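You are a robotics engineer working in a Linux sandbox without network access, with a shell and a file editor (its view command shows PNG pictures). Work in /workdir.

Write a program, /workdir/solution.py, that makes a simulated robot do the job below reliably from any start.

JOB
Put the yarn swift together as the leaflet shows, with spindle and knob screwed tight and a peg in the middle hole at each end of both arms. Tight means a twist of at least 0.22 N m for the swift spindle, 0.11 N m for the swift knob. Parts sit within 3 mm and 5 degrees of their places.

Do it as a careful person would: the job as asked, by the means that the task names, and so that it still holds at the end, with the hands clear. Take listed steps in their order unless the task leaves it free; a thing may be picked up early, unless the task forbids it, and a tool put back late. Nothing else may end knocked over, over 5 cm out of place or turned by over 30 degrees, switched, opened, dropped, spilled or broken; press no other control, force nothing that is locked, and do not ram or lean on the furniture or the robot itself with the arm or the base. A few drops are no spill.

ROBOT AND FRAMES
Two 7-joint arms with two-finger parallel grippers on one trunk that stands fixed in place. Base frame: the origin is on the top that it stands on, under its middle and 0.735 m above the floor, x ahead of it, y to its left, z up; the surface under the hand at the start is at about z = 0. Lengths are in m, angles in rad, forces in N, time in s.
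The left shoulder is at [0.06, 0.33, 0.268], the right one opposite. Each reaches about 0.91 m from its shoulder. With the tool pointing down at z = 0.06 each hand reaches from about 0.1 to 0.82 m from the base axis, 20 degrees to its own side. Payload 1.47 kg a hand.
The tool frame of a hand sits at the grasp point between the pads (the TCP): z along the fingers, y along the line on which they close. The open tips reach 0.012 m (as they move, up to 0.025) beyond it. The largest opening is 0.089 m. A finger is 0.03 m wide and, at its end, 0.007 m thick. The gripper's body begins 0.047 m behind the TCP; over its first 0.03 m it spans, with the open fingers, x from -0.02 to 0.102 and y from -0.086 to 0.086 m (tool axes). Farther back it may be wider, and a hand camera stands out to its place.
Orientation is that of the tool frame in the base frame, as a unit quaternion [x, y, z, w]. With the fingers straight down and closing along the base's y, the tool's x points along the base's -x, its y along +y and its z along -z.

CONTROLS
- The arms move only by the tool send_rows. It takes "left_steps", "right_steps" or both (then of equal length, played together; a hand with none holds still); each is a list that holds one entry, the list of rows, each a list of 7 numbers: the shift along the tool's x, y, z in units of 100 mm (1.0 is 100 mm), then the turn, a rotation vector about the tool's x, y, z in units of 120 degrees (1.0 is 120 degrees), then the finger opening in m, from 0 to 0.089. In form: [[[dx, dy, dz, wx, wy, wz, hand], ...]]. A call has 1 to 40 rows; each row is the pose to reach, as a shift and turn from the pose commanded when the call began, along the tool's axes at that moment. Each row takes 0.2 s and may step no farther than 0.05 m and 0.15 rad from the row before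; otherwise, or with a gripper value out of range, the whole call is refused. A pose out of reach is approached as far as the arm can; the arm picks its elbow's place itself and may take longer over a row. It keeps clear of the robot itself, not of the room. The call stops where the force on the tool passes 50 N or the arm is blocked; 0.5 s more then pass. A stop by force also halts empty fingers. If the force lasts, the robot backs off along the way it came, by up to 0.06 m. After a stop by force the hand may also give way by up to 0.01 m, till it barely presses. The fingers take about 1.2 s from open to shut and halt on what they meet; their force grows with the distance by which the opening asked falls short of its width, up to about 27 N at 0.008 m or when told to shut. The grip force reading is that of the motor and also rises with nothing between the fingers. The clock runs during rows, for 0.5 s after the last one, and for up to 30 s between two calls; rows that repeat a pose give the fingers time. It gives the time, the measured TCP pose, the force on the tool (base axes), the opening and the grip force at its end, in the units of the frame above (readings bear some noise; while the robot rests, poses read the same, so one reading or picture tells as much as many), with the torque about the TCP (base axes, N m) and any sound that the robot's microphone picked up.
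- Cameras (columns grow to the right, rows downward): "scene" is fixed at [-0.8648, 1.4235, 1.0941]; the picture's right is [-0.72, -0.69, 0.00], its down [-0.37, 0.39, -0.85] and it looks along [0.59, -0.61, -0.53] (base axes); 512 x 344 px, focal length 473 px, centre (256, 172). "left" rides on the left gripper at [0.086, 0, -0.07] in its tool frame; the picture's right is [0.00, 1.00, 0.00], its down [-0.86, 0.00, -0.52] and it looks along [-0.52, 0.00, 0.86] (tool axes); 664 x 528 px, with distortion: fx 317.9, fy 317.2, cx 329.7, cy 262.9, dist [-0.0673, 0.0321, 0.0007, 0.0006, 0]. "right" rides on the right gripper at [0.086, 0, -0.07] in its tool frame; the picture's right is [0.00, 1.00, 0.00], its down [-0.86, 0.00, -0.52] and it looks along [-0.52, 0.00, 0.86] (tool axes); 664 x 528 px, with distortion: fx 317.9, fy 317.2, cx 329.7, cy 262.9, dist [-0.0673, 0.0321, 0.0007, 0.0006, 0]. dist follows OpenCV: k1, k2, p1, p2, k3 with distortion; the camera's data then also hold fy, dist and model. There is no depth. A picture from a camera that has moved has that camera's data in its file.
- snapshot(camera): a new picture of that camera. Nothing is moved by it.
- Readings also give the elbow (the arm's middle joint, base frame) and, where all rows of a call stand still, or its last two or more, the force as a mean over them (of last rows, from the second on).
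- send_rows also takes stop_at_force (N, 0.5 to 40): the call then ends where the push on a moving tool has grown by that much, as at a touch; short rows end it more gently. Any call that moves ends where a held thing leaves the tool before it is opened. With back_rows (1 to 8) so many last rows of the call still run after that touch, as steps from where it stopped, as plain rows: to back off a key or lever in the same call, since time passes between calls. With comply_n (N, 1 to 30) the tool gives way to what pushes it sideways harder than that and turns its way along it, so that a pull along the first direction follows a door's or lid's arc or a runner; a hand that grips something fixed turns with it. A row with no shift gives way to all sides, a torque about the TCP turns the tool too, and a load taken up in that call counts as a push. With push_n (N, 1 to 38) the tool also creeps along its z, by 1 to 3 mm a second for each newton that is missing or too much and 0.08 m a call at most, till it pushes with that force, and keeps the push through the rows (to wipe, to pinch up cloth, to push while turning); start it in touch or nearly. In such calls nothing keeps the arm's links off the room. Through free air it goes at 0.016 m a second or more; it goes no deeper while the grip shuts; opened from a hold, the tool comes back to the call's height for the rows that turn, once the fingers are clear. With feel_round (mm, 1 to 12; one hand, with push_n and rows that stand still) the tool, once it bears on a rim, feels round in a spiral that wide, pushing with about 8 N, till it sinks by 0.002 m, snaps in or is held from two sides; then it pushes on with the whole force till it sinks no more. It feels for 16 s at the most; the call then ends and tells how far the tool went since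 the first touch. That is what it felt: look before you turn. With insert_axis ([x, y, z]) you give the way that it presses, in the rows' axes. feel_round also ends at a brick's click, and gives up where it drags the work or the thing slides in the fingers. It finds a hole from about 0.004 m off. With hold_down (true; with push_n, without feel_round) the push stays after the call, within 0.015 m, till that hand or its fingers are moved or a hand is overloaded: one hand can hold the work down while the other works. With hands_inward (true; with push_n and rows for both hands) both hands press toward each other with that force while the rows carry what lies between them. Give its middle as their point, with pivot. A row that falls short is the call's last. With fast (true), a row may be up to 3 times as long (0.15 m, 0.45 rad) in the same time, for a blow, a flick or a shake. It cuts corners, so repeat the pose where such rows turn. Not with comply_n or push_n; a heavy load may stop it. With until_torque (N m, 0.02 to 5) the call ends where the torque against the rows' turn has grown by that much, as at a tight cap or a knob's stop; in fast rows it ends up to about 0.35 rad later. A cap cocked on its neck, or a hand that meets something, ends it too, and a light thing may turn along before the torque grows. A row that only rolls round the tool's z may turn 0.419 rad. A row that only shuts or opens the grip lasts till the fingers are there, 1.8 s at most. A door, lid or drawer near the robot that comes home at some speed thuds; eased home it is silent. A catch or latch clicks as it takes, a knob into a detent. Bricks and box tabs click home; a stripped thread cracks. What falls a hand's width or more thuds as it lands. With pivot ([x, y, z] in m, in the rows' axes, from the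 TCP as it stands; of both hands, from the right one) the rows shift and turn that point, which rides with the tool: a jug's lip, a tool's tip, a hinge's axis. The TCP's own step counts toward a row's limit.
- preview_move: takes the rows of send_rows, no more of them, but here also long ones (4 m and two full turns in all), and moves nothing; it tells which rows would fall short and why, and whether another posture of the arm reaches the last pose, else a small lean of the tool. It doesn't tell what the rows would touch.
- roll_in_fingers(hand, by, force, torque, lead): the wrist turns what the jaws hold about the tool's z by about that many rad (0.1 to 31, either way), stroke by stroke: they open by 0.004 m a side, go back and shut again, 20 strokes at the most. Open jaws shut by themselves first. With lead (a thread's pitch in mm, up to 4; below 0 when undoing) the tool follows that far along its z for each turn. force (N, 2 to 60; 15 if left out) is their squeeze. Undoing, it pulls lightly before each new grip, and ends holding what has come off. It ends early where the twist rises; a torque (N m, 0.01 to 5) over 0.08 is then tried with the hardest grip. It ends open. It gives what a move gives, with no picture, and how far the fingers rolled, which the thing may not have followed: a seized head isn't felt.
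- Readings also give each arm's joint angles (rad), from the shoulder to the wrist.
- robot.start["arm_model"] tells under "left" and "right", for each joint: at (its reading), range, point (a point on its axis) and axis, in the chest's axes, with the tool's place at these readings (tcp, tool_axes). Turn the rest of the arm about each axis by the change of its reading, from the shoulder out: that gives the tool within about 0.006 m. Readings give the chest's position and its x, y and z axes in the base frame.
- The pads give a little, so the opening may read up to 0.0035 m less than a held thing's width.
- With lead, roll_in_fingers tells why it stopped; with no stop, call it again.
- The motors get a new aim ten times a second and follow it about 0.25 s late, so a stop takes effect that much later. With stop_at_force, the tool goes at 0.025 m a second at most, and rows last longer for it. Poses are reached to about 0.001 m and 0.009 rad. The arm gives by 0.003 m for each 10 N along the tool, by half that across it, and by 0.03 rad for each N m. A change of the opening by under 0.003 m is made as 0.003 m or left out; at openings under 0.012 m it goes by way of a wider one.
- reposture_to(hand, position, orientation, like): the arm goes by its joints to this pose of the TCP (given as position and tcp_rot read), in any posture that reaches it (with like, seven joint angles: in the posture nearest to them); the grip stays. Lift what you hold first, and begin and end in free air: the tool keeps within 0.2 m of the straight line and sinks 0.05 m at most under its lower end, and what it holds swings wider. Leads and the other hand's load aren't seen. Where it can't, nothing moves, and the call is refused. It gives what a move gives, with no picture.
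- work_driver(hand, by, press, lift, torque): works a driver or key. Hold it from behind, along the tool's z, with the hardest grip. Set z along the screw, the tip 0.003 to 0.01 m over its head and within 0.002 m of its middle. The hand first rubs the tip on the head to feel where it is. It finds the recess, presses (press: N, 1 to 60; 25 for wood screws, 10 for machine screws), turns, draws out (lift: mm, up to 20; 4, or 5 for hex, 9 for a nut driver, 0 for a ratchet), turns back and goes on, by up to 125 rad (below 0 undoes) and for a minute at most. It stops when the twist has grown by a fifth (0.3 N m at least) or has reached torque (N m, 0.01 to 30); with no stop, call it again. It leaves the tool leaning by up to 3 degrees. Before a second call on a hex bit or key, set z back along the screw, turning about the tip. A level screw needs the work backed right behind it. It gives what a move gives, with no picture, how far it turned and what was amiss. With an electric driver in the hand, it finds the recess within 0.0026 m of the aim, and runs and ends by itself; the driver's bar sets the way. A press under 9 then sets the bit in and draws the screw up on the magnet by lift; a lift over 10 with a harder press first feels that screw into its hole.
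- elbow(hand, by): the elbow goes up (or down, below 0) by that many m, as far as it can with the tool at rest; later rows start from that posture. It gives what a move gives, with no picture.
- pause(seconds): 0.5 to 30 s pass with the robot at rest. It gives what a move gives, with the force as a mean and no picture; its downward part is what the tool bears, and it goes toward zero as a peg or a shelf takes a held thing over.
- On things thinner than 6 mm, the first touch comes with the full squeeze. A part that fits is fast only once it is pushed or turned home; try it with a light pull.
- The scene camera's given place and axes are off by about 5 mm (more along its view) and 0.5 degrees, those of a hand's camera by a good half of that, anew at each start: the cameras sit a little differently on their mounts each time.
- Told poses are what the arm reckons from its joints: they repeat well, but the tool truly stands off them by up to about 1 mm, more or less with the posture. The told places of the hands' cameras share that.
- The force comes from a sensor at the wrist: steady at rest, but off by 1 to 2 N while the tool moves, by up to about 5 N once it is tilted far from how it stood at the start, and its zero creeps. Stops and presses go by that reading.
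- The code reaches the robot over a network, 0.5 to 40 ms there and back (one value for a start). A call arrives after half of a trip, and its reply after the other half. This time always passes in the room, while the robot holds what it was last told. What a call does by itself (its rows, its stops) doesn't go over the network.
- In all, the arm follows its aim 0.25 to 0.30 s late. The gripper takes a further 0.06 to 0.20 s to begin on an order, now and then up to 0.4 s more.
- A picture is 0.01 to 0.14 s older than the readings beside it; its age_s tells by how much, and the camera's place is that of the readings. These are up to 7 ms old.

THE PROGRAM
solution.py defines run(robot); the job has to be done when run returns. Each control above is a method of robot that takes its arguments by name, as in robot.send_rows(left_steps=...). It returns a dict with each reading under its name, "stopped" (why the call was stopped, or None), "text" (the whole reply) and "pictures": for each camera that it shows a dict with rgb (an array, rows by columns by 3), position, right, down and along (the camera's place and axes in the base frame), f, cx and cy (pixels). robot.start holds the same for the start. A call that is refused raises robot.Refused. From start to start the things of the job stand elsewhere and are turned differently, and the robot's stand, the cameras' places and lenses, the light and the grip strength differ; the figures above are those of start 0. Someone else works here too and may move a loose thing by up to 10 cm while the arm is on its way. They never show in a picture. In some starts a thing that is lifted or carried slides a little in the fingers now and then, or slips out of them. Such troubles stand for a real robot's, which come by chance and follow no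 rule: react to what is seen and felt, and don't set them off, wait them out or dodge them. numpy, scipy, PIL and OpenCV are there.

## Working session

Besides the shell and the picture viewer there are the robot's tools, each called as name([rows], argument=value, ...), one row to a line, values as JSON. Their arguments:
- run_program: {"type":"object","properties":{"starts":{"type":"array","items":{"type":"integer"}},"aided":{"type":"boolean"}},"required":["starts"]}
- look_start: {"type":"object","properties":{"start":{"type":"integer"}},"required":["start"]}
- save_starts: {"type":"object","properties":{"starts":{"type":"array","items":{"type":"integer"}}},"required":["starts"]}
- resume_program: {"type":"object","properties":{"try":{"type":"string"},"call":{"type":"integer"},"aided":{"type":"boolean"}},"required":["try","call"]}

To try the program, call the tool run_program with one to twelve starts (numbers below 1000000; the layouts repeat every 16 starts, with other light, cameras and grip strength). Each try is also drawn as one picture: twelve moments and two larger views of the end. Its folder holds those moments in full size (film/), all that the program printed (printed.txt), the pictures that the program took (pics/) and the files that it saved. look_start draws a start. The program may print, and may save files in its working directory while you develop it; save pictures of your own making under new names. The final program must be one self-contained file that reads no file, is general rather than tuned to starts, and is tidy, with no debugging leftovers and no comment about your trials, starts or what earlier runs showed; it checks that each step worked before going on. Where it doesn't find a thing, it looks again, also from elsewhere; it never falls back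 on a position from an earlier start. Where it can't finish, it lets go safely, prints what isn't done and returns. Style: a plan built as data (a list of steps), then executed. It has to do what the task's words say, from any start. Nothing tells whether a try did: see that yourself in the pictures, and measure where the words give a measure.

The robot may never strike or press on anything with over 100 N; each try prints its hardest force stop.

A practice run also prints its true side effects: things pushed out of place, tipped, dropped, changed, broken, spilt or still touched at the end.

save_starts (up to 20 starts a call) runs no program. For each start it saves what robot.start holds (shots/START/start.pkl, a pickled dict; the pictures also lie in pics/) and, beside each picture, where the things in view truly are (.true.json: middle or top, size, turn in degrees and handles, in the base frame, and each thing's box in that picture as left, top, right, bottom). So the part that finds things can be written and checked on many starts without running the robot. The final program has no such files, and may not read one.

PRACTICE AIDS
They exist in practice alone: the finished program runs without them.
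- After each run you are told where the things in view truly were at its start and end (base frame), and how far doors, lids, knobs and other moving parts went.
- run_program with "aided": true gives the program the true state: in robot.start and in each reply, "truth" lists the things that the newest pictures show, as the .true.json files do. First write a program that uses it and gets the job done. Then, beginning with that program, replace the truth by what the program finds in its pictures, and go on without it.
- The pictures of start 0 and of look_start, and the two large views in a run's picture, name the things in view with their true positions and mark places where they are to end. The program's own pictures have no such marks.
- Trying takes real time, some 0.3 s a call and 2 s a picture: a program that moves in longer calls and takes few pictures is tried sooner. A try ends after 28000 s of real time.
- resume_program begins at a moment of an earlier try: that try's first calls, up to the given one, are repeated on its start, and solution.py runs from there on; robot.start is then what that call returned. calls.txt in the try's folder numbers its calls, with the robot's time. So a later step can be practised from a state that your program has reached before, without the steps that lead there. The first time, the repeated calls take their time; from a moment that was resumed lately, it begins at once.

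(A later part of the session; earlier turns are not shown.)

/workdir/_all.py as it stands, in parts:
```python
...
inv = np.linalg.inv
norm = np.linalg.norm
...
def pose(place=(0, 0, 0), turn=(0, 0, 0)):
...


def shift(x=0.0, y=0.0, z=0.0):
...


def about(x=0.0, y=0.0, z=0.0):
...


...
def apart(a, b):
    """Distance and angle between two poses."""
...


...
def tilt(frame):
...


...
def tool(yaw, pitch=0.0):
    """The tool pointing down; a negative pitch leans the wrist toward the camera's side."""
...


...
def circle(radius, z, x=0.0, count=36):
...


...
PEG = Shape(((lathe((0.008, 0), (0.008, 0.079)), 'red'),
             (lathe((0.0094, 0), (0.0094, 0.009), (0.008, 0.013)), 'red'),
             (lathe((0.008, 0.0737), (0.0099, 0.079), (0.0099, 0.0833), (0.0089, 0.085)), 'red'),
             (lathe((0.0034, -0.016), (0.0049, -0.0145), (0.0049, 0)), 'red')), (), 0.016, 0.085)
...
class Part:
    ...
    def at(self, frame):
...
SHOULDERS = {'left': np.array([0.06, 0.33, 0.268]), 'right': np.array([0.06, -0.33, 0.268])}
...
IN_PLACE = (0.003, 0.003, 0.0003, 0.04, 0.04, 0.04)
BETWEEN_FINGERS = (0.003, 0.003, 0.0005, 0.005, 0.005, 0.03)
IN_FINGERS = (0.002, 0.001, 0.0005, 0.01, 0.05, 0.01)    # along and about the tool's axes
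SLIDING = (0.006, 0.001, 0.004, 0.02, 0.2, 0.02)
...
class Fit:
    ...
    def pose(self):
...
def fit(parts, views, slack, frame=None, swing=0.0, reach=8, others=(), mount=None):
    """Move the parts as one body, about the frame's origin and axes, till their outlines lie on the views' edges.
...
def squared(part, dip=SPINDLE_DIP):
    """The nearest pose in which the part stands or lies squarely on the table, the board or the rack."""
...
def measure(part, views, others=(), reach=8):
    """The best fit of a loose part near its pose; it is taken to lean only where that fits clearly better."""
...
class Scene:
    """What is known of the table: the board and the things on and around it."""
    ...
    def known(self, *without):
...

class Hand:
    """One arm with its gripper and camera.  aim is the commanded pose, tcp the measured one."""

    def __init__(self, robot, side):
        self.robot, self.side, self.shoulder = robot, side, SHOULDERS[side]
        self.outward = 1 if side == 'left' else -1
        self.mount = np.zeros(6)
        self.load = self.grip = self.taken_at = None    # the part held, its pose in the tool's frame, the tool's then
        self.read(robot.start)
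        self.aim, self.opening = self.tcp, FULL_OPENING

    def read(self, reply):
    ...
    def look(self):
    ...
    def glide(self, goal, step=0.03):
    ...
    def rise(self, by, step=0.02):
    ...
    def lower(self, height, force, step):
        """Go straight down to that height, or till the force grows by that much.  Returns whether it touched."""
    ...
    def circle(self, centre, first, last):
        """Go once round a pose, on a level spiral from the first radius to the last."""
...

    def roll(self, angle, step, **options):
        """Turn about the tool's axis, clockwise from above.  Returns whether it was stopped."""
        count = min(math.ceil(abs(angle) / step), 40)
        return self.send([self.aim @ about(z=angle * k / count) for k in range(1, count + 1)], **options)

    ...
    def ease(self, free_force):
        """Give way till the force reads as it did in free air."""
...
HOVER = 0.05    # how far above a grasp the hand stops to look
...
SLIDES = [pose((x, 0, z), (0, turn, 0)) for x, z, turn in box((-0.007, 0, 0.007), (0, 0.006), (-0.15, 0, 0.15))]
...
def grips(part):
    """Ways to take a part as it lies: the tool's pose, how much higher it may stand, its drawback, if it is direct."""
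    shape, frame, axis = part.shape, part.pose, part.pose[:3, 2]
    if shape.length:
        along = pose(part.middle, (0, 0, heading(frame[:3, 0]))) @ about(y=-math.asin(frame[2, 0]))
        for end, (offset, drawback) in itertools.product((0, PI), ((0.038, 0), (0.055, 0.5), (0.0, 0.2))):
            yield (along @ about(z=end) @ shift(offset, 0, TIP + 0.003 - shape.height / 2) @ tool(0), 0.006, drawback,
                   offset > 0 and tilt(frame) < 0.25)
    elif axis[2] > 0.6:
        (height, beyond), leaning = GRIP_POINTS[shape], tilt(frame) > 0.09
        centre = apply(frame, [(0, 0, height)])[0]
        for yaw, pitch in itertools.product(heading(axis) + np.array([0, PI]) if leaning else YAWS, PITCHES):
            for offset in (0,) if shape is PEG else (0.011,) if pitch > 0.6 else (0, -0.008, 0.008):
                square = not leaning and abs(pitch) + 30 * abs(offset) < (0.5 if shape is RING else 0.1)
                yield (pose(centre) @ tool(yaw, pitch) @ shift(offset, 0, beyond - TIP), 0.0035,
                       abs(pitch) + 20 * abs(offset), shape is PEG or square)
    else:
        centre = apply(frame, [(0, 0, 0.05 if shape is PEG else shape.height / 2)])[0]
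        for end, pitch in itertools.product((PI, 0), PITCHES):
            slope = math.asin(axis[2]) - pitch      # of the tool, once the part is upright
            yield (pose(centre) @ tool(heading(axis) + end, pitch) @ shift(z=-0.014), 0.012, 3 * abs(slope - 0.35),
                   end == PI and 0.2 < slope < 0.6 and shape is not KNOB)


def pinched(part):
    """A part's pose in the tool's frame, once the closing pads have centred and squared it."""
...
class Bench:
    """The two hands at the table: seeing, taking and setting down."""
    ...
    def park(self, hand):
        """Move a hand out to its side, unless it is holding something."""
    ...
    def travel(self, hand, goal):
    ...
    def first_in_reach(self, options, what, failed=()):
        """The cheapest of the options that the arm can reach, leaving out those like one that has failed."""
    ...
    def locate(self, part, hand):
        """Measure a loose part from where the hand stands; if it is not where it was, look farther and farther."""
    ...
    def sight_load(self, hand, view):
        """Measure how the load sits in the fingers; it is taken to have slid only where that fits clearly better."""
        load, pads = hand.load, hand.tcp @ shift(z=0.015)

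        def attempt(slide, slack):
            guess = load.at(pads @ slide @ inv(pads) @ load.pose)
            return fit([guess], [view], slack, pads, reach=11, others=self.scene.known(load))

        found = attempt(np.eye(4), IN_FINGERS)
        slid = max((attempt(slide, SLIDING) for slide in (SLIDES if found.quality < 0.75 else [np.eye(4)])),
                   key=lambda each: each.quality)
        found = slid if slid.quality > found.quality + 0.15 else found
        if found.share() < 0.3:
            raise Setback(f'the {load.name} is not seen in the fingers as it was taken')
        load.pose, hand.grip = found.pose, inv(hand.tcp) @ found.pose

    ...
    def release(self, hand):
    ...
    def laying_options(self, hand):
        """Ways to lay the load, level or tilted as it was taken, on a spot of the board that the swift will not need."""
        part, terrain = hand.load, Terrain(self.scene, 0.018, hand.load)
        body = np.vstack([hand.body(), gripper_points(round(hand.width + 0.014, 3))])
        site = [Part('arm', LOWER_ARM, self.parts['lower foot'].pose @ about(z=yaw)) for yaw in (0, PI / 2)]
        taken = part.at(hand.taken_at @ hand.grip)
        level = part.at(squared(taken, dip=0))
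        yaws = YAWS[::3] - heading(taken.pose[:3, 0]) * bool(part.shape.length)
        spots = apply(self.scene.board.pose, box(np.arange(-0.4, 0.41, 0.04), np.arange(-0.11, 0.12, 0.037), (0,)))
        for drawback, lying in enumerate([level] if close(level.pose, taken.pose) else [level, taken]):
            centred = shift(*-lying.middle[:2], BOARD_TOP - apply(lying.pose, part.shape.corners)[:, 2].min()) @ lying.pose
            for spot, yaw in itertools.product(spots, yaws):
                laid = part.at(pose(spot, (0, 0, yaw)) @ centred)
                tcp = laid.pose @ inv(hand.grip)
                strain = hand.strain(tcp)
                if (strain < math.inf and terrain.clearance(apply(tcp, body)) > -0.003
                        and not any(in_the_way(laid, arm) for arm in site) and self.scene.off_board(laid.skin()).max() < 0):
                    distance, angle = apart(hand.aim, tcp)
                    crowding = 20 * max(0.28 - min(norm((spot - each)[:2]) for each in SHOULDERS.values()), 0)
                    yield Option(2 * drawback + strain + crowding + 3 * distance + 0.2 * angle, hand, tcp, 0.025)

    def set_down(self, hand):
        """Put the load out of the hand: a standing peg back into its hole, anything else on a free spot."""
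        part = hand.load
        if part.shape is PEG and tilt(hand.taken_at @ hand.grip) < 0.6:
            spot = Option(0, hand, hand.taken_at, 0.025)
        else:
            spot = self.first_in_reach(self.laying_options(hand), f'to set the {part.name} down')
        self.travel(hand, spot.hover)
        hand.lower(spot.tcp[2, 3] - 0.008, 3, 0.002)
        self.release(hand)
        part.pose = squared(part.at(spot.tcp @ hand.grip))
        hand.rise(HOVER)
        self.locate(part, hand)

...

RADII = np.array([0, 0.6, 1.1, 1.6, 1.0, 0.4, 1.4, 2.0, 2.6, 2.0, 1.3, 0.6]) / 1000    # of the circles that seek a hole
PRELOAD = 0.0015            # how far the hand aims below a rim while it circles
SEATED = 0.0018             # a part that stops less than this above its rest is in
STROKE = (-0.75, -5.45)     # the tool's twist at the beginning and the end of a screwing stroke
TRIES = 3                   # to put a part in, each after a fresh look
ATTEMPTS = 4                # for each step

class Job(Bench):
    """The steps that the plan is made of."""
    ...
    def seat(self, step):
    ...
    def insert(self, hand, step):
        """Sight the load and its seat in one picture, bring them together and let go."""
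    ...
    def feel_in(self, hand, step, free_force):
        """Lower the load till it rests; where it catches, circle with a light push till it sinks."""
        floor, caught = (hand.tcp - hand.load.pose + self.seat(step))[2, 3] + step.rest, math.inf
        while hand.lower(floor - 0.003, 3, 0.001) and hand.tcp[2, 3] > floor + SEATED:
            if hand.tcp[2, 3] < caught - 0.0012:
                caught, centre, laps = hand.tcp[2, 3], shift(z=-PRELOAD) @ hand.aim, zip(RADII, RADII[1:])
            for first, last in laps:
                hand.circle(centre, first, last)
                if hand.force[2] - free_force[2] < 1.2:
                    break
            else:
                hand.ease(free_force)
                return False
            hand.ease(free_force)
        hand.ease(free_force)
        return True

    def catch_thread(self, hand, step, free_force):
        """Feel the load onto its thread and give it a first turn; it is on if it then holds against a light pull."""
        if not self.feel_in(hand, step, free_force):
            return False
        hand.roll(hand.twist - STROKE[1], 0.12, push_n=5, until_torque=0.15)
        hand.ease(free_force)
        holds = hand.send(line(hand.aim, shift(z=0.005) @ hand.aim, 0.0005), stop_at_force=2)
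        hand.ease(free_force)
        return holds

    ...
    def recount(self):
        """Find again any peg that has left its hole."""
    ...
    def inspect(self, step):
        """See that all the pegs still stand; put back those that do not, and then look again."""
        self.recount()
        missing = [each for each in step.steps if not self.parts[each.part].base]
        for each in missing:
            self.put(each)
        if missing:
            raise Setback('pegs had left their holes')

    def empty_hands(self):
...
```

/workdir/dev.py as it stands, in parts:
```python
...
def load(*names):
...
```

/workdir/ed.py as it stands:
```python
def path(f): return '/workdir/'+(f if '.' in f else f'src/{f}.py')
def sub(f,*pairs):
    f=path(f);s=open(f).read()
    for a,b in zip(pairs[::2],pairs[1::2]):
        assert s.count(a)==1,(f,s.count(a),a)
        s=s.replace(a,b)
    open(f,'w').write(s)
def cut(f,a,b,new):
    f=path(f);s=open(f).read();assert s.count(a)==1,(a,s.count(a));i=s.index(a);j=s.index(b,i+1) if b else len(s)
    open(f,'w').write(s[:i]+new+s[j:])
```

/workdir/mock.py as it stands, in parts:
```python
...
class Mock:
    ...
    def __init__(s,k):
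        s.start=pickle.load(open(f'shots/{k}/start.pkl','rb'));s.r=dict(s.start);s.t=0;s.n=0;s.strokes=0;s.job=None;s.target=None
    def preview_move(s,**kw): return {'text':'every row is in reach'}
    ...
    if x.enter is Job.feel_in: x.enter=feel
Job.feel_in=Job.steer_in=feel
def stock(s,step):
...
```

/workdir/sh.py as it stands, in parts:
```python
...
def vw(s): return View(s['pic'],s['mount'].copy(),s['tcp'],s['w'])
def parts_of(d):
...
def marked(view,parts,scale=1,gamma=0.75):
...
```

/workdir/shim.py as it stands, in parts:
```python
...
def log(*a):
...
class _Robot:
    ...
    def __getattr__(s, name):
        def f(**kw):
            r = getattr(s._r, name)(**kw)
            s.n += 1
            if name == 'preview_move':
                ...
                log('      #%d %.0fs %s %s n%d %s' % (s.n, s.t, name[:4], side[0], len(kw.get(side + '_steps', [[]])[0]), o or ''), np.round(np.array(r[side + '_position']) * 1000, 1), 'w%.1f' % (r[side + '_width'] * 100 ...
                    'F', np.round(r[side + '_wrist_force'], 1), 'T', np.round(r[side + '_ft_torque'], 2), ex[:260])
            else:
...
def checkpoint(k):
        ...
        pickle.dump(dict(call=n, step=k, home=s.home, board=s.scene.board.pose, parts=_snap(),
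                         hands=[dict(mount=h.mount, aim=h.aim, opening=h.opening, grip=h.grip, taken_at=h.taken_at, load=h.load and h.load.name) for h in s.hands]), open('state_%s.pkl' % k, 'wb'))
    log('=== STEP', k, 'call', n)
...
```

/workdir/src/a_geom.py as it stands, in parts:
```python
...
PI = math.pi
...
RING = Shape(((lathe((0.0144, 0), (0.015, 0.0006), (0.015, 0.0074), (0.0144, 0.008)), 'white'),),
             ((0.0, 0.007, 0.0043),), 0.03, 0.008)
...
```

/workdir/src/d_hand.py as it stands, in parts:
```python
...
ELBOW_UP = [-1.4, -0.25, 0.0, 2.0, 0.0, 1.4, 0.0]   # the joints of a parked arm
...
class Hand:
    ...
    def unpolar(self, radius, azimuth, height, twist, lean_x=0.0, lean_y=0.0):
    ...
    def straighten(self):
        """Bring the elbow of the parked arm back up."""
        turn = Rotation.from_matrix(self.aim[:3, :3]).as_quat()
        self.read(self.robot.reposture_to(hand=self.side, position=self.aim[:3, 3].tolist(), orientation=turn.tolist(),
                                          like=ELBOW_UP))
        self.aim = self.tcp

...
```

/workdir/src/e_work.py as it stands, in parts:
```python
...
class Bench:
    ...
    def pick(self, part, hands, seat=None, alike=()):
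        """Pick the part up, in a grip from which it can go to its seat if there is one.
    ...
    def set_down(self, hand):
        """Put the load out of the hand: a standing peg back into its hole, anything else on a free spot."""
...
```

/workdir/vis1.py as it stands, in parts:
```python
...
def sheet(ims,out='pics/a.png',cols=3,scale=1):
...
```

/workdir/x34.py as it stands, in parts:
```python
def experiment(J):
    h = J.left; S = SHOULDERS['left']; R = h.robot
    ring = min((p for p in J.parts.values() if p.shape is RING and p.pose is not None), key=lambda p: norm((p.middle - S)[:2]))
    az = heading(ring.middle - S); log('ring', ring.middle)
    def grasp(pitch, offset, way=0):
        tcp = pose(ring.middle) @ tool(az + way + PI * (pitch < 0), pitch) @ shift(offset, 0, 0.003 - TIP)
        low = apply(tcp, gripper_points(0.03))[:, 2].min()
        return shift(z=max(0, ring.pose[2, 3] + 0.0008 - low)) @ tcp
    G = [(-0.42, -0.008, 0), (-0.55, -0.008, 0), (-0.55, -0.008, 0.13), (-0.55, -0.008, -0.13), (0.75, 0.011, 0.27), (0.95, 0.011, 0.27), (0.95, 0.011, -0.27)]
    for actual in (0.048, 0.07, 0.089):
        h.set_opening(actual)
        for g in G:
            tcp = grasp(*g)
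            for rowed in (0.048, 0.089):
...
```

```bash
cd /workdir && python - <<'E'
from ed import *
sub('e_work',"@ tool(0), 0.006, drawback,","@ tool(0), 0.009, drawback,")
cut('e_work','''        if part.shape is PEG and tilt(hand.taken_at''','''        hand.rise(HOVER)
        self.locate(part, hand)''','''        if part.shape is PEG and tilt(hand.source) < 0.6:
            self.travel(hand, shift(z=HOVER) @ hand.source @ inv(hand.grip))
            with contextlib.suppress(Setback):
                self.sight_load(hand, hand.look())
            goal = hand.source @ inv(hand.grip)
            hand.glide(shift(z=0.02) @ goal, 0.01)
            hand.sink(goal[2, 3], hand.force)
        else:
            spot = self.first_in_reach(self.laying_options(hand), f'to set the {part.name} down')
            goal = spot.tcp
            self.travel(hand, spot.hover)
            hand.lower(goal[2, 3] - 0.008, 3, 0.002)
        self.release(hand)
        part.pose = squared(part.at(goal @ hand.grip))
''')
sub('e_work',"0.2 * angle, hand, tcp, 0.025)","0.2 * angle, hand, tcp, 0.03)")
cut('e_work','''        load, pads = hand.load''','''        found = slid if''','''        load, pads = hand.load, hand.tcp @ shift(z=0.015)
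        sway = 0.12 * (load.shape is PEG)       # held by its head, a peg can lean toward either finger

        def attempt(slide, slack):
            guess = load.at(pads @ slide @ inv(pads) @ load.pose)
            return fit([guess], [view], slack + sway * np.eye(6)[3], pads, reach=11, others=self.scene.known(load))

        found = attempt(np.eye(4), IN_FINGERS)
        slides = [slide @ about(x) for slide in SLIDES for x in {-sway, 0, sway}] if found.quality < 0.75 else [np.eye(4)]
        slid = max((attempt(slide, SLIDING) for slide in slides), key=lambda each: each.quality)
''')
cut('f_job','''        """Lower the load till it rests; where''','''    def catch_thread''','''        """Bring the load home by feel alone."""
        return hand.sink((hand.tcp - hand.load.pose + self.seat(step))[2, 3] + step.rest, free_force)

''')
sub('f_job','''RADII = np.array([0, 0.6, 1.1, 1.6, 1.0, 0.4, 1.4, 2.0, 2.6, 2.0, 1.3, 0.6]) / 1000    # of the circles that seek a hole
PRELOAD = 0.0015            # how far the hand aims below a rim while it circles
SEATED = 0.0018             # a part that stops less than this above its rest is in
''','','''                    self.recount()
                step.action''','''                    self.recount()
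                for hand in self.hands:
                    if hand.skewed:
                        self.park(hand)
                step.action''')
sub('d_hand','''

class Hand:''','''RADII = np.array([0, 0.6, 1.1, 1.6, 1.0, 0.4, 1.4, 2.0, 2.6, 2.0, 1.3, 0.6]) / 1000    # of the circles that seek a hole
PRELOAD = 0.0015    # how far the hand aims below a rim while it circles
SEATED = 0.0018     # a part that stops less than this above its rest is in


class Hand:''','''    def roll(self''','''    def sink(self, floor, free_force):
        """Go down till the load rests; where it catches, circle with a light push.  Returns whether it reached the floor."""
        caught = math.inf
        while self.lower(floor - 0.003, 3, 0.001) and self.tcp[2, 3] > floor + SEATED:
            if self.tcp[2, 3] < caught - 0.0012:
                caught, centre, laps = self.tcp[2, 3], shift(z=-PRELOAD) @ self.aim, zip(RADII, RADII[1:])
            for first, last in laps:
                self.circle(centre, first, last)
                if self.force[2] - free_force[2] < 1.2:
                    break
            else:
                self.ease(free_force)
                return False
            self.ease(free_force)
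        self.ease(free_force)
        return True

    def roll(self''','''        turn = Rotation.from_matrix(self.aim[:3, :3]).as_quat()
        self.read(self.robot.reposture_to(hand=self.side, position=self.aim[:3, 3].tolist(), orientation=turn.tolist(),
                                          like=ELBOW_UP))
''','''        place, turn = self.aim[:3, 3].tolist(), Rotation.from_matrix(self.aim[:3, :3]).as_quat().tolist()
        with contextlib.suppress(self.robot.Refused):
            self.read(self.robot.reposture_to(hand=self.side, position=place, orientation=turn, like=ELBOW_UP))
''')
sub('shim.py',"taken_at=h.taken_at","source=h.source","np.round(r[side + '_ft_torque'], 2), ex[:260])","np.round(r[side + '_ft_torque'], 2), 'J%s' % np.round(r[side + '_joint angles'], 1).tolist(), ex[:260])")
sub('lg.py',"l=re.sub(r' T \\[[^]]*\\]','',l) if not al else l","l=re.sub(r' T \\[[^]]*\\]| J\\[[^]]*\\]','',l) if not al else l")
sub('mock.py',"Job.feel_in=Job.steer_in=feel","Job.feel_in=Job.steer_in=feel")
E
cat > t34.py <<'E'
from sh import *
import _all
L=[s for s in pickle.load(open('/tmp/loads.pkl','rb')) if s['kind']=='sight_load']
class H: pass
for s in L[int(sys.argv[1])::2]:
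    if s['pic']['rgb'].ndim<3: s['pic']['rgb']=cv2.imdecode(s['pic']['rgb'],1)
    P=parts_of(s['before']);B=Bench.__new__(Bench);B.scene=Scene(P.values());h=H();h.load=P[s['load']];h.tcp=s['tcp'];p0=h.load.pose;t0=time.time()
    F=[];f0=_all.fit
    def ff(*a,**k): F.append(f0(*a,**k));return F[-1]
    _all.fit=ff
    try: B.sight_load(h,vw(s));ok=''
    except Setback: ok='FAIL'
    _all.fit=f0
    q=next((f.quality for f in F if f.pose is h.load.pose),0);d=(inv(h.tcp)@h.load.pose-inv(h.tcp)@p0)[:3,3]*1000;tr=np.degrees(h.tcp[:3,:3].T@np.cross(p0[:3,2],h.load.pose[:3,2]))
    old=s.get('after',{}).get(s['load'],[None])[0];dd=apart(old,h.load.pose)[0]*1000 if old is not None else 99
    if ok or q<0.75 or dd>0.5 or norm(tr)>3: print(s['run'],s['i'],s['load'],ok,'q0 %.2f q%.2f'%(F[0].quality,q),d.round(1),tr.round(1),'vs old %.1f'%dd,'%.1fs'%(time.time()-t0),flush=True)
print(len(L))
E
python t34.py 0 > /tmp/o0.txt & sleep 3; python t34.py 1 > /tmp/o1.txt; wait; sort /tmp/o0.txt /tmp/o1.txt
```

```text
020_start16 39 lower arm  q0 0.60 q0.87 [-1.1 -0.1 -0.2] [-0.   0.3 -0. ] vs old 1.1 7.0s
020_start16 43 upper arm  q0 0.96 q0.96 [ 0.1 -0.2 -0.1] [-0.  -0.2  0. ] vs old 0.6 0.5s
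020_start18 36 lower arm  q0 0.55 q0.71 [-0.6  0.2 -0.4] [ 0.   0.1 -0. ] vs old 0.8 7.2s
020_start18 40 upper arm  q0 0.93 q0.93 [ 0.1 -0.3 -0.3] [-0.  0.  0.] vs old 0.5 0.5s
020_start18 48 knob  q0 0.77 q0.77 [ 2.1 -0.4  0.2] [ 0.   2.1 -0. ] vs old 3.1 0.1s
020_start18 55 peg 1  q0 0.96 q0.96 [-0.6  0.6  0. ] [-0.6 -0.2 -0. ] vs old 0.8 0.1s
020_start18 56 peg 1  q0 0.99 q0.99 [-1.  0.  0.] [ 0.1 -0.3 -0. ] vs old 1.1 0.1s
020_start18 60 peg 2  q0 0.77 q1.00 [ 0.6  4.1 -2. ] [-3.   0.3 -0. ] vs old 2.6 0.1s
020_start18 61 peg 2  q0 0.72 q0.94 [ 0.2  0.7 -2.2] [-1.2  4.9 -0.2] vs old 2.4 5.3s
020_start18 66 peg 3  q0 0.96 q0.96 [-1.3  0.4  0.3] [-0.4 -0.3  0.1] vs old 0.6 0.1s
020_start18 71 peg 4  q0 0.87 q0.87 [-0.4  1.   0. ] [-1.  -0.2 -0. ] vs old 0.8 0.1s
020_start18 72 peg 4  q0 0.86 q0.86 [-0.3  0.8  0. ] [-0.9 -0.1 -0. ] vs old 0.7 0.1s
020_start18 73 peg 4  q0 0.85 q0.85 [-0.2  0.4  0. ] [-0.8 -0.3 -0. ] vs old 0.7 0.1s
020_start18 74 peg 4  q0 0.80 q0.80 [-0.1  0.7 -0. ] [-0.6  0.4 -0. ] vs old 0.8 0.1s
020_start18 80 peg 4  q0 0.86 q0.86 [-0.5 -0.3  0.1] [ 0.1 -0.6 -0. ] vs old 0.5 0.1s
020_start18 84 peg 4  q0 0.86 q0.86 [-0.3  0.9  0. ] [-0.6  0.1 -0. ] vs old 0.6 0.1s
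020_start19 50 upper ring  q0 0.72 q0.72 [ 0.2 -0.2  0. ] [-0.   0.1  0. ] vs old 0.2 0.9s
020_start19 54 knob  q0 0.95 q0.95 [-1.6  0.1 -0.1] [ 0.1 -0.   0. ] vs old 2.6 0.1s
020_start19 61 peg 1  q0 1.00 q1.00 [-1.4 -0.2  0.2] [ 0.2 -0.9  0. ] vs old 0.9 0.1s
020_start19 65 peg 2  q0 1.00 q1.00 [-1.   0.5  0.1] [-0.1 -0.6  0. ] vs old 1.0 0.1s
020_start19 69 peg 3  q0 0.97 q0.97 [-1.6  0.5  0.1] [-0.2 -0.3  0. ] vs old 1.2 0.1s
020_start19 73 peg 4  q0 0.93 q0.93 [-1.4  0.2  0.1] [ 0.  -0.3  0. ] vs old 1.2 0.1s
020_start20 29 spindle  q0 0.98 q0.98 [-0.5 -0.1 -0.1] [-0.1  0.2 -0.2] vs old 0.6 0.1s
020_start20 62 knob  q0 0.60 q0.60 [-1.4  0.4 -0.1] [-0.  -0.3  0. ] vs old 1.1 0.7s
020_start20 69 peg 1  q0 0.81 q0.81 [-0.9  0.2  0. ] [ 0.4 -0.9  0. ] vs old 0.6 0.1s
020_start20 73 peg 2  q0 0.97 q0.97 [-0.8  0.4  0. ] [-0.2 -0.5  0. ] vs old 1.0 0.1s
020_start20 77 peg 3  q0 0.79 q0.79 [-0.4  0.   0. ] [0.  0.2 0. ] vs old 1.0 0.1s
020_start20 81 peg 4  q0 0.86 q0.86 [-0.4 -0.6  0. ] [0.8 0.2 0. ] vs old 4.5 0.1s
020_start20 82 peg 4  q0 0.80 q0.80 [-0.4 -0.7 -0. ] [0.5 0.8 0. ] vs old 0.5 0.1s
020_start24 104 peg 3  q0 0.76 q0.76 [-0.5 -0.   0. ] [0.2 0.2 0. ] vs old 0.8 0.1s
020_start24 105 peg 3  q0 0.65 q0.65 [-0.1 -0.2 -0.1] [ 0.2 -0.4  0. ] vs old 0.7 5.2s
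020_start24 112 peg 4  q0 0.50 q0.91 [-0.3  0.5 -8.8] [-0.  -6.  -0.3] vs old 9.6 5.5s
020_start24 113 peg 4  q0 0.63 q0.85 [ 0.   0.1 -9.7] [-0.  -6.7 -0.3] vs old 10.0 5.5s
020_start24 114 peg 4  q0 0.61 q0.90 [ -0.1   0.5 -10. ] [-0.  -7.1 -0.2] vs old 0.5 5.6s
020_start24 61 upper arm  q0 0.99 q0.99 [-0.2  0.2 -0.1] [ 0.  -0.3 -0. ] vs old 0.6 0.5s
020_start24 69 knob  q0 0.68 q0.97 [-2.4 -0.1 -0.4] [ 0.1 -4.9 -0. ] vs old 1.9 0.7s
020_start24 76 peg 1  q0 0.88 q0.88 [-0.3 -0.5  0. ] [ 0.6 -0.5 -0. ] vs old 0.6 0.1s
020_start24 80 peg 2  q0 0.99 q0.99 [-0.7 -0.2  0. ] [ 0.2 -0.4 -0. ] vs old 0.9 0.1s
020_start24 84 peg 3  q0 0.99 q0.99 [-0.7  0.1  0.2] [ 0.3 -0.8 -0. ] vs old 0.9 0.1s
020_start24 94 peg 3  q0 0.90 q0.90 [-0.7 -0.2  0. ] [0.2 0.2 0. ] vs old 0.8 0.1s
020_start24 95 peg 3  q0 0.85 q0.85 [ 0.1  0.  -0. ] [ 0.2 -0.3  0. ] vs old 0.7 0.1s
020_start24 96 peg 3  q0 0.89 q0.89 [ 0.5 -0.7  0. ] [ 0.4 -0.3  0.1] vs old 0.7 0.1s
020_start24 97 peg 3  q0 0.88 q0.88 [-0.  -0.2 -0.1] [ 0.2 -0.7  0. ] vs old 0.7 0.1s
020_start24 98 peg 3  q0 0.88 q0.88 [-1.1 -0.2 -0.2] [ 0.1 -0.9  0. ] vs old 0.7 0.1s
020_start25 20 upper foot  q0 0.79 q0.79 [-0.5  0.2 -0.1] [0.2 0.  0. ] vs old 0.7 0.4s
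020_start25 28 spindle  q0 0.96 q0.96 [-2.2  0.4 -0.1] [0.  0.1 0.1] vs old 0.7 0.1s
020_start30 42 lower arm  q0 0.54 q0.80 [-0.7  0.2 -0. ] [-0.1 -0.  -0. ] vs old 0.8 7.1s
020_start30 57 knob  q0 0.74 q0.74 [-1.4 -0.  -0.1] [-0. -0. -0.] vs old 2.5 0.7s
020_start30 64 peg 1  q0 0.99 q0.99 [-0.9 -0.3  0.1] [ 0.2 -0.7  0. ] vs old 1.0 0.1s
020_start30 68 peg 2  q0 0.97 q0.97 [-0.4 -1.1 -0. ] [ 0.5 -0.3 -0. ] vs old 0.7 0.1s
020_start30 72 peg 3  q0 0.81 q0.81 [-0.7  0.1  0. ] [-0.2 -0.2  0. ] vs old 0.6 0.1s
020_start30 76 peg 4  q0 0.74 q0.74 [-0.7 -0.3  0.1] [ 0.1 -0.9 -0. ] vs old 0.4 5.4s
020_start31 27 spindle  q0 1.00 q1.00 [-1.1  0.3 -0.3] [ 0.1 -1.2  0.2] vs old 0.8 0.1s
020_start31 39 lower arm  q0 0.75 q0.75 [-0.7  0.3  0.1] [-0. -0.  0.] vs old 0.8 0.5s
032_start32 53 knob  q0 0.76 q0.76 [-1.8  0.3 -0.3] [-0.  -1.9  0. ] vs old 2.1 0.1s
032_start33 56 knob  q0 0.81 q0.81 [-1.8  0.3  0.1] [-0.   0.3 -0. ] vs old 3.0 0.1s
032_start34 36 spindle  q0 0.36 q1.00 [-3.4  0.3  1.2] [-0.2 -5.8 -0.6] vs old 0.3 1.2s
032_start34 58 upper ring  q0 0.75 q0.75 [-0.3  0.1 -0.1] [-0.  -0.2  0. ] vs old 0.0 0.9s
032_start34 62 knob  q0 0.76 q0.76 [ 0.3 -0.6  0.1] [ 0.   1.1 -0. ] vs old 2.4 0.1s
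032_start36 115 peg 4  q0 0.07 q0.88 [-0.5 17.7 13. ] [-12.9  -0.2   0. ] vs old 99.0 5.2s
032_start36 67 upper ring  q0 0.68 q0.68 [ 0.5 -0.1  0. ] [ 0.1  0.2 -0. ] vs old 0.0 0.9s
032_start36 71 knob  q0 0.48 q0.48 [0.7 0.2 0.1] [-0.  -0.1  0. ] vs old 5.4 0.7s
032_start38 50 knob  q0 0.42 q0.73 [-4.   0.   0.7] [ 0.2  0.  -0. ] vs old 2.1 0.7s
032_start40 20 upper foot  q0 0.92 q0.92 [-0.6  0.3  3.3] [ 0.  -4.6  0. ] vs old 0.0 0.3s
032_start40 48 knob  q0 0.72 q0.72 [-1.3  0.3 -0.1] [-0.  -0.2 -0. ] vs old 0.8 0.7s
032_start40 49 knob  q0 1.00 q1.00 [-0.9  0.1 -0.2] [-0.   0.5 -0. ] vs old 1.0 0.1s
032_start40 50 knob  q0 0.85 q0.85 [-1.5  0.1 -0.2] [-0.  0. -0.] vs old 0.8 0.1s
032_start40 56 knob  q0 0.90 q0.90 [-2.6 -0.2 -0. ] [ 0.1  1.1 -0. ] vs old 3.2 0.1s
032_start40 65 peg 1  q0 0.94 q0.94 [ 0.1  4.5 -0.2] [-3. -0. -0.] vs old 1.5 0.1s
032_start41 127 peg 2  q0 0.75 q0.75 [0.1 1.2 0.1] [-0.9 -0.6  0. ] vs old 0.2 5.4s
032_start41 53 lower arm  q0 0.58 q0.58 [ 0.2 -0.1 -0.1] [-0. -0. -0.] vs old 0.0 7.1s
032_start41 74 knob  q0 0.79 q0.79 [-2.6 -0.3 -0.1] [ 0.1 -0.1  0. ] vs old 2.1 0.1s
032_start41 99 peg 2  q0 0.03 q0.82 [-2.4 17.5 11.8] [-13.   -1.1   0. ] vs old 99.0 5.4s
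032_start42 51 knob  q0 0.79 q0.79 [-1.2  0.1 -0.2] [-0.  -0.6  0. ] vs old 1.8 0.1s
032_start42 76 peg 2  q0 0.72 q0.72 [-0.5 -0.  -0. ] [-0.  -0.7  0. ] vs old 0.0 5.4s
032_start44 40 lower ring  q0 0.69 q0.69 [ 0.3 -0.2 -0. ] [-0.   0.2  0. ] vs old 0.0 0.9s
032_start44 45 lower arm  q0 0.59 q0.96 [-0.6  0.1  4.5] [-0.1 -3.4  0. ] vs old 0.2 6.9s
032_start44 66 knob  q0 0.87 q0.87 [-0.8 -0.  -0.1] [ 0.  -0.2  0. ] vs old 2.1 0.1s
257
257
```

```bash
cd /workdir && cat > t35.py <<'E'
from sh import *
import _all
L=[s for s in pickle.load(open('/tmp/loads.pkl','rb')) if s['name']=='knob' and s['run'][:3]=='032']
class H: pass
ims=[]
for s in L:
    if s['pic']['rgb'].ndim<3: s['pic']['rgb']=cv2.imdecode(s['pic']['rgb'],1)
    P=parts_of(s['before']);B=Bench.__new__(Bench);B.scene=Scene(P.values());h=H();k=h.load=P['knob'];h.tcp=s['tcp'];v=vw(s)
    T=[x for x in s['truth'] if 'knob' in x['name']]
    if not T: continue
    oth=B.scene.known(k)
    if s['kind']=='sight_load':
        k.pose=h.tcp@grip if grip is not None else k.pose;grip=None
        B.sight_load(h,v);f=fit([k],[v],[1e-6]*6,reach=2,others=oth);ims.append(marked(v,[k],3)[230*3:400*3,260*3:400*3])
    elif s['kind']=='locate': f=measure(k,[v],oth,14)
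    elif s['kind']=='close_on':
        f=fit([k],[v],BETWEEN_FINGERS,shift(*k.middle),reach=8,others=oth);grip=pinched(k.at(inv(h.tcp)@f.pose))
    else: f=fit([k],[v],IN_PLACE,reach=8,others=oth)
    e=(f.parts[0].middle-T[0]['centre'])@h.tcp[:3,:3]*1000
    print(s['run'][4:],s['i'],s['kind'],'q%.2f'%f.quality,e.round(1),'t%.0f/%d'%(np.degrees(tilt(f.pose)),T[0]['tilt']),end=' | ' if s['kind']!='in_place' else '\n')
sheet(ims,cols=5,scale=0.7)
E
python t35.py | cut -c1-330
```

```text
start32 51 locate q1.00 [-0.1 -0.5 -0.1] t0/0 | start32 52 close_on q0.86 [-0.2 -0.4 -0.3] t0/0 | start32 53 sight_load q0.79 [-1.3  0.   0.5] t1/0 | start32 54 in_place q1.00 [-0.2 -0.4  0.2] t1/0
start32 56 in_place q0.97 [-0.5  0.3  0.6] t0/0
start33 54 locate q1.00 [ 0.2 -0.1  0. ] t0/0 | start33 55 close_on q0.79 [-0.  0.  0.] t0/0 | start33 56 sight_load q0.81 [ 0.8 -0.2  0.4] t0/0 | start33 57 in_place q1.00 [-1.   0.3  0.2] t0/0
start33 59 in_place q1.00 [-1.1 -0.4  0.6] t0/0
start34 60 locate q0.99 [-0.7 -0.5  0. ] t0/0 | start34 61 close_on q0.93 [-0.7 -0.4 -0.1] t0/0 | start34 62 sight_load q0.76 [ 0.8 -0.1 -2.2] t2/0 | start34 63 in_place q1.00 [-0.7 -0.7  0.3] t0/0
start34 65 in_place q1.00 [-1.   0.1  0.6] t0/0
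start36 69 locate q1.00 [-0.  -0.5 -0. ] t0/0 | start36 70 close_on q0.93 [-0.  -0.7  0.3] t0/0 | start36 71 sight_load q0.62 [ 0.  -0.3  0.7] t4/0 | start36 72 in_place q1.00 [-0.1  0.   0.2] t1/0
start36 74 in_place q1.00 [-0.2  0.1  0.6] t1/0
start38 48 locate q0.95 [ 0.5  0.1 -0. ] t0/0 | start38 49 close_on q0.82 [0.5 0.9 0.2] t0/0 | start38 50 sight_load q0.70 [ 0.1  0.5 -0.2] t0/0 | start38 51 in_place q1.00 [-0.7 -0.6  1.2] t1/0
start38 53 in_place q0.97 [-0.3  0.4  0.6] t1/0
start40 46 locate q1.00 [ 0.3 -1.1 -0. ] t0/0 | start40 47 close_on q0.92 [ 0.3 -1.3 -0. ] t0/0 | start40 48 sight_load q0.79 [-0.2  1.4 -0.1] t1/0 | start40 49 sight_load q0.96 [-0.1  0.3  0.2] t1/12 | start40 50 sight_load q0.85 [0.3 0.6 1.2] t0/12 | start40 51 locate q1.00 [ 0.2  0.6 -0. ] t0/0 | start40 54 locate q0.99 [ 0.2
start40 59 in_place q1.00 [-1.6 -0.4  0.6] t0/0
start41 66 locate q0.94 [-0.2  0.3  0. ] t0/0 | start41 67 locate q0.99 [-0.3  0.2  0. ] t0/0 | start41 68 locate q1.00 [-0.4 -0.   0. ] t0/0 | start41 69 locate q1.00 [-0.1  0.1  0. ] t0/0 | start41 70 close_on q0.53 [ 0.1 -0.1  0.4] t9/0 | start41 71 locate q0.97 [-1.  -0.6 -0.2] t0/0 | start41 72 locate q0.99 [-1.  -0.7 -0.1]
start41 77 in_place q1.00 [-2.  -0.   0.6] t1/0
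start42 49 locate q1.00 [0.1 0.1 0. ] t0/0 | start42 50 close_on q1.00 [-0.1  0.4 -0. ] t0/0 | start42 51 sight_load q0.81 [-1.  -0.1 -0.5] t1/0 | start42 52 in_place q0.94 [0.2 0.4 0.2] t0/0
start42 54 in_place q0.92 [-0.8  0.6  0.6] t1/0
start44 61 locate q0.82 [ 0.2 -0.4  0.4] t26/26 | start44 62 close_on q0.34 [ 1.6 -0.3  2.3] t19/26 | start44 63 locate q0.94 [ 0.3  0.3 -0.1] t0/0 | start44 64 locate q0.96 [-0.2  0.1  0. ] t0/0 | start44 65 close_on q0.91 [-0.1  0.2  0.1] t0/0 | start44 66 sight_load q0.87 [-0.4 -0.3 -0.2] t0/0 | start44 67 in_place q1.00 [-0.
start44 71 in_place q0.86 [-1.   0.1  0.6] t0/0
```

View /workdir/pics/a.png

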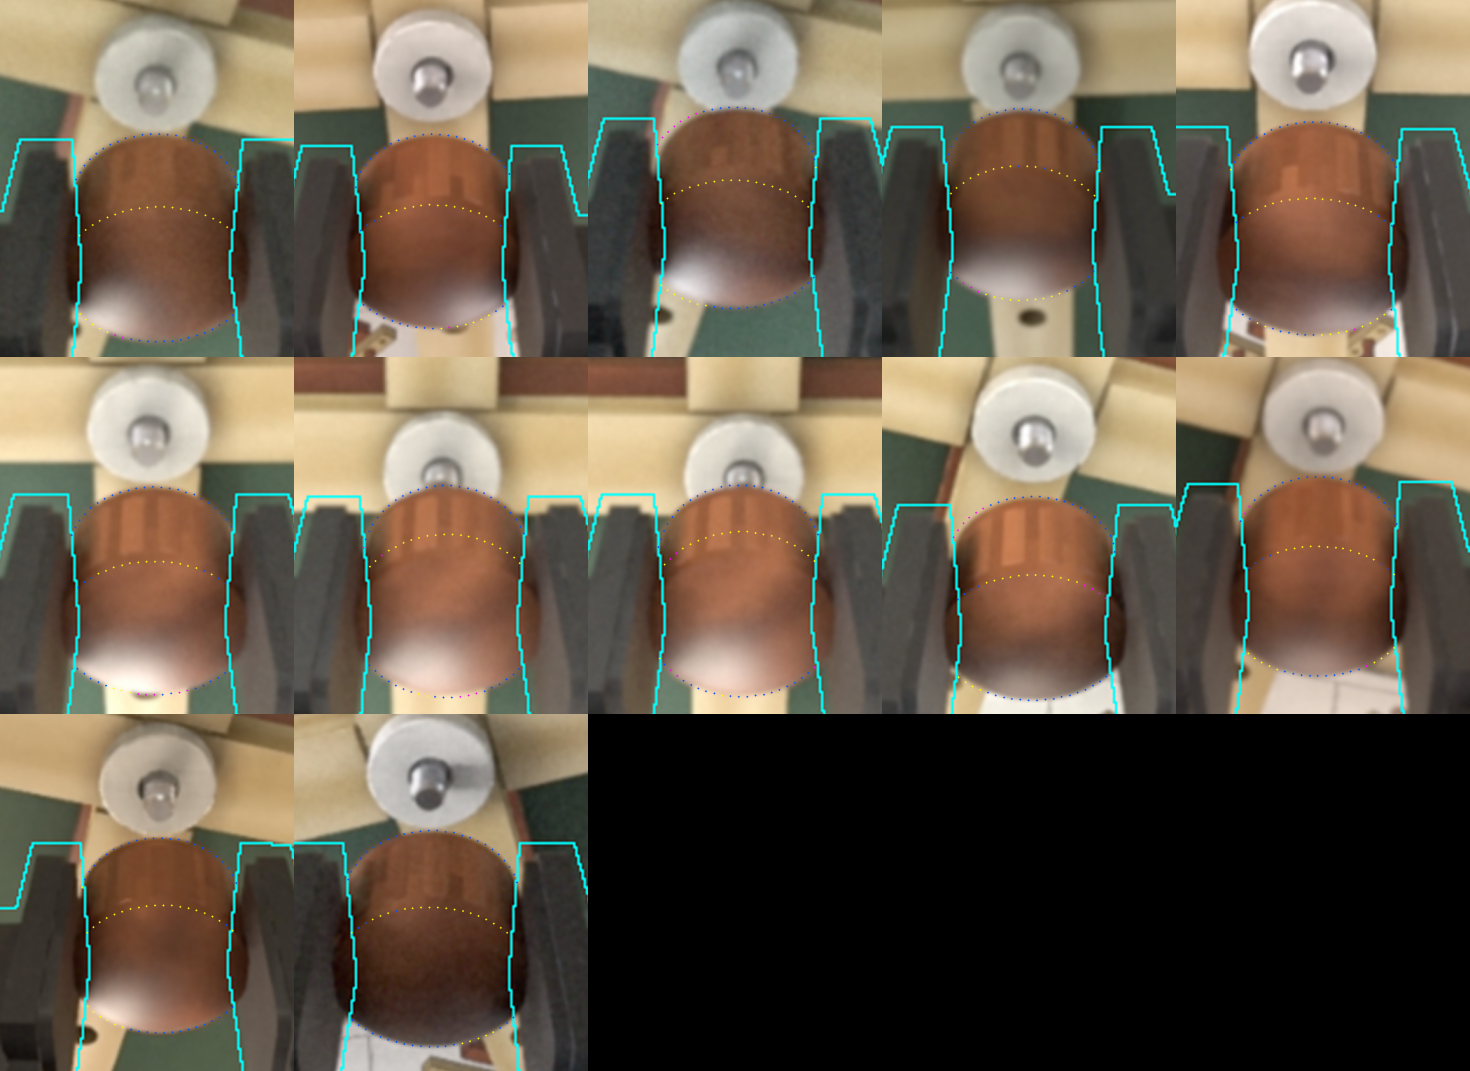

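```bash
cd /workdir && (python mock.py 0 1 2 3 4 5 6 7 > /tmp/m0.txt 2>&1 & sleep 3; python mock.py 8 9 10 11 12 13 14 15 > /tmp/m1.txt 2>&1; wait); cat /tmp/m0.txt /tmp/m1.txt | grep -v "^The swift is" | sed 's/\[[LR] gap [0-9]*\]//g; s/peg /p/g' | cut -c1-230
```

```text
0 ufoot:L spindle:L/0.4 lring:L larm:L uarm:R uring:L knob:L p1:L p2:R  p3:L/0.3 p4:L  | 283 calls 686s cpu 15
1 ufoot:L spindle:L/0.4 lring:L/0.3 larm:L uarm:R uring:L*/0.3 uring:L knob:R p1:R p2:R  p3:R p4:R  | 297 calls 693s cpu 15
2 ufoot:R spindle:L/0.3 lring:L larm:L uarm:R uring:L knob:L p1:L p2:R  p3:L/0.3 p4:L  | 281 calls 679s cpu 15
3 ufoot:L spindle:L/0.4 lring:L/0.3 larm:L uarm:R uring:L*/0.7 uring:L knob:R p1:R p2:R  p3:R p4:R  | 299 calls 705s cpu 15
Traceback (most recent call last):
  File "/workdir/mock.py", line 82, in <module>
    try: _all.run(R)
         ~~~~~~~~^^^
  File "/workdir/_all.py", line 1707, in run
    left_over = list(itertools.dropwhile(job.carry_out, PLAN))
  File "/workdir/_all.py", line 1634, in carry_out
    self.park(hand)
    ~~~~~~~~~^^^^^^
  File "/workdir/_all.py", line 1044, in park
    hand.play(self.route(hand, rest))
    ~~~~~~~~~^^^^^^^^^^^^^^^^^^^^^^^^
  File "/workdir/_all.py", line 869, in play
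    if self.send(chunk) or apart(self.tcp, chunk[-1])[0] > 0.012 or apart(self.tcp, chunk[-1])[1] > 0.1:
       ~~~~~~~~~^^^^^^^
  File "/workdir/_all.py", line 850, in send
    reply = self.robot.send_rows(**self.rows(poses), **options)
  File "/workdir/mock.py", line 28, in send_rows
    side='left' if 'left_steps' in kw else 'right';rows=np.array(kw[side+'_steps'][0]);h=getattr(s.job,side);assert 1<=len(rows)<=40
                                                                                         ~~~~~~~^^^^^^^^^^^^
AttributeError: 'NoneType' object has no attribute 'right'
4  | 0 calls 0s cpu 0
5 ufoot:L spindle:L/0.4 lring:L larm:L uarm:R uring:L/0.3 knob:R p1:R p2:R  p3:R p4:R  | 286 calls 671s cpu 14
6 ufoot:L spindle:L/0.4 lring:L larm:L uarm:R uring:L/0.3 knob:R p1:L p2:R  p3:R p4:R  | 292 calls 701s cpu 15
7 ufoot:L spindle:L/0.4 lring:L/0.3 larm:L uarm:L uring:L/0.3 knob:L*/0.2 knob:L p1:L p2:R  p3:R p4:R  | 298 calls 721s cpu 18
8 ufoot:L spindle:L/0.4 lring:L larm:L uarm:L uring:L knob:L p1:L p2:R  p3:R p4:R  | 281 calls 657s cpu 15
9 ufoot:L spindle:L*/0.4 spindle:L/0.4 lring:L/0.3 larm:L uarm:L uring:L* uring:L knob:R p1:L p2:R  p3:R p4:R  | 307 calls 723s cpu 16
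10 ufoot:R spindle:L/0.4 lring:L larm:L uarm:L uring:L knob:L p1:L p2:R  p3:L p4:L  | 274 calls 656s cpu 15
Traceback (most recent call last):
  File "/workdir/mock.py", line 82, in <module>
    try: _all.run(R)
         ~~~~~~~~^^^
  File "/workdir/_all.py", line 1707, in run
    left_over = list(itertools.dropwhile(job.carry_out, PLAN))
  File "/workdir/_all.py", line 1634, in carry_out
    self.park(hand)
    ~~~~~~~~~^^^^^^
  File "/workdir/_all.py", line 1044, in park
    hand.play(self.route(hand, rest))
    ~~~~~~~~~^^^^^^^^^^^^^^^^^^^^^^^^
  File "/workdir/_all.py", line 869, in play
    if self.send(chunk) or apart(self.tcp, chunk[-1])[0] > 0.012 or apart(self.tcp, chunk[-1])[1] > 0.1:
       ~~~~~~~~~^^^^^^^
  File "/workdir/_all.py", line 850, in send
    reply = self.robot.send_rows(**self.rows(poses), **options)
  File "/workdir/mock.py", line 28, in send_rows
    side='left' if 'left_steps' in kw else 'right';rows=np.array(kw[side+'_steps'][0]);h=getattr(s.job,side);assert 1<=len(rows)<=40
                                                                                         ~~~~~~~^^^^^^^^^^^^
AttributeError: 'NoneType' object has no attribute 'left'
11  | 0 calls 0s cpu 0
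12 ufoot:L spindle:L/0.4 lring:L/0.3 larm:L uarm:R uring:L*/0.3 uring:L knob:R*/0.3 knob:R p1:R p2:R  p3:R p4:R  | 302 calls 708s cpu 15
13 ufoot:L spindle:L/0.4 lring:L/0.3 larm:L uarm:R uring:L/0.3 knob:L*/0.2 knob:R p1:R p2:R  p3:R p4:R  | 303 calls 721s cpu 18
14 ufoot:L spindle:L/0.4 lring:L larm:L uarm:L uring:L knob:L p1:L p2:R  p3:L p4:L  | 271 calls 636s cpu 14
15 spindle:R/0.4 ufoot:R spindle:L/0.4 lring:L/0.3 larm:L uarm:R uring:L*/0.6 uring:L knob:R p1:R p2:R  p3:R p4:R  | 312 calls 742s cpu 17
```

```bash
cd /workdir && python - <<'E'
import pickle,numpy as np
for k in range(16):
    s=pickle.load(open(f'shots/{k}/start.pkl','rb'))
    print(k,*[(np.round(s[h+'_position'],2).tolist(),np.round(s[h+'_joint angles'],1).tolist()) for h in('left','right') if abs(s[h+'_position'][1])<0.7])
print({h:[j['range'] for j in s['arm_model'][h]['joints']] for h in ('left',)} if 'joints' in s['arm_model']['left'] else s['arm_model']['left'].keys())
E
python - <<'E'
import sys;sys.path.insert(0,'/workdir')
from ed import *
sub('mock.py',"s.r=dict(s.start);","s.start['left_joint angles'][2]=s.start['right_joint angles'][2]=0;s.r=dict(s.start);")
open('/workdir/x35.py','w').write('''def experiment(J):
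    S = SHOULDERS['left']
    ring = min((p for p in J.parts.values() if p.shape is RING and p.pose is not None), key=lambda p: norm((p.middle - S)[:2]))
    for k in range(3):
        try:
            J.empty_hands()
            g = J.pick(ring, J.hands, J.parts['lower foot'].pose @ shift(z=0.05))
            J.set_down(g.hand)
            break
        except Setback as e: log('  !!', e)
    for h in J.hands:
        J.park(h); h.straighten(); J.travel(h, h.unpolar(0.37, 0, 0.33, -PI))
''')
E
cd /workdir; python mk.py stop=1 x=x35.py
```

```text
0 ([0.46, 0.04, 0.27], [0.6, 0.2, 0.1, 1.6, -0.0, 1.3, -2.4])
1 ([0.46, 0.0, 0.33], [0.4, 0.1, 0.3, 1.6, -0.0, 1.4, -2.4]) ([0.25, -0.68, 0.35], [-1.0, -0.3, -0.1, 2.0, -0.0, 1.4, 2.1])
2 ([0.42, 0.39, 0.33], [-0.6, -0.4, 0.4, 2.2, 0.2, 1.4, 2.8]) ([0.5, -0.0, 0.33], [0.3, 0.3, 0.4, 1.4, -0.1, 1.5, -2.4])
3 ([0.52, 0.01, 0.3], [0.2, 0.3, 0.5, 1.5, -0.2, 1.4, -2.4]) ([0.4, -0.38, 0.31], [-1.0, -0.6, 0.6, 2.2, 0.4, 1.4, 2.6])
4 ([0.38, 0.09, 0.35], [0.8, -0.3, -0.2, 2.0, -0.0, 1.4, -2.5]) ([0.49, -0.34, 0.25], [1.4, -0.5, -1.2, 2.1, -0.5, 1.3, -2.8])
5 ([0.46, 0.02, 0.32], [0.5, 0.1, 0.2, 1.7, -0.0, 1.4, -2.5]) ([0.36, -0.29, 0.35], [1.3, -0.9, -0.7, 2.2, -0.5, 1.7, -2.4])
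6 ([0.43, 0.17, 0.26], [0.7, -0.2, -0.2, 2.2, -0.1, 1.2, -2.7]) ([0.35, -0.17, 0.36], [1.1, -0.6, -0.4, 2.1, -0.2, 1.5, -2.4])
7 ([0.43, 0.17, 0.28], [0.7, -0.3, -0.2, 2.1, -0.1, 1.2, -2.7]) ([0.36, -0.15, 0.33], [1.1, -0.5, -0.4, 2.2, -0.2, 1.4, -2.4])
8 ([0.42, 0.28, 0.26], [0.5, -0.4, -0.3, 2.3, -0.1, 1.2, -2.9]) ([0.37, -0.13, 0.33], [1.1, -0.4, -0.4, 2.1, -0.2, 1.4, -2.4])
9 ([0.34, 0.2, 0.34], [1.1, -0.6, -0.4, 2.2, -0.2, 1.5, -2.4]) ([0.48, -0.12, 0.26], [0.4, -0.0, 0.1, 2.0, 0.0, 1.2, -2.7])
10 ([0.43, 0.18, 0.28], [0.7, -0.3, -0.3, 2.2, -0.1, 1.2, -2.7]) ([0.38, -0.11, 0.31], [0.9, -0.3, -0.2, 2.1, -0.1, 1.3, -2.5])
11 ([0.41, 0.34, 0.28], [1.2, -0.8, -0.9, 2.3, -0.6, 1.5, -2.6]) ([0.51, -0.03, 0.33], [0.2, 0.3, 0.5, 1.5, -0.1, 1.4, -2.5])
12 ([0.46, -0.01, 0.27], [0.5, 0.2, 0.2, 1.7, -0.0, 1.3, -2.4]) ([0.38, -0.54, 0.36], [-1.0, -0.4, 0.4, 2.0, 0.1, 1.5, 2.5])
13 ([0.46, 0.01, 0.33], [0.5, 0.1, 0.2, 1.6, -0.0, 1.4, -2.4]) ([0.36, -0.43, 0.33], [-0.9, -0.6, 0.4, 2.2, 0.2, 1.5, 2.5])
14 ([0.33, 0.21, 0.36], [0.9, -0.7, -0.3, 2.2, -0.2, 1.6, -2.5]) ([0.38, -0.11, 0.35], [0.9, -0.3, -0.2, 2.0, -0.1, 1.4, -2.5])
15 ([0.5, 0.02, 0.28], [0.2, 0.2, 0.4, 1.6, -0.1, 1.3, -2.5]) ([0.38, -0.41, 0.34], [-1.0, -0.6, 0.5, 2.2, 0.3, 1.5, 2.6])
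dict_keys(['at', 'range', 'point', 'axis', 'slides', 'tcp', 'tool_axes'])
```

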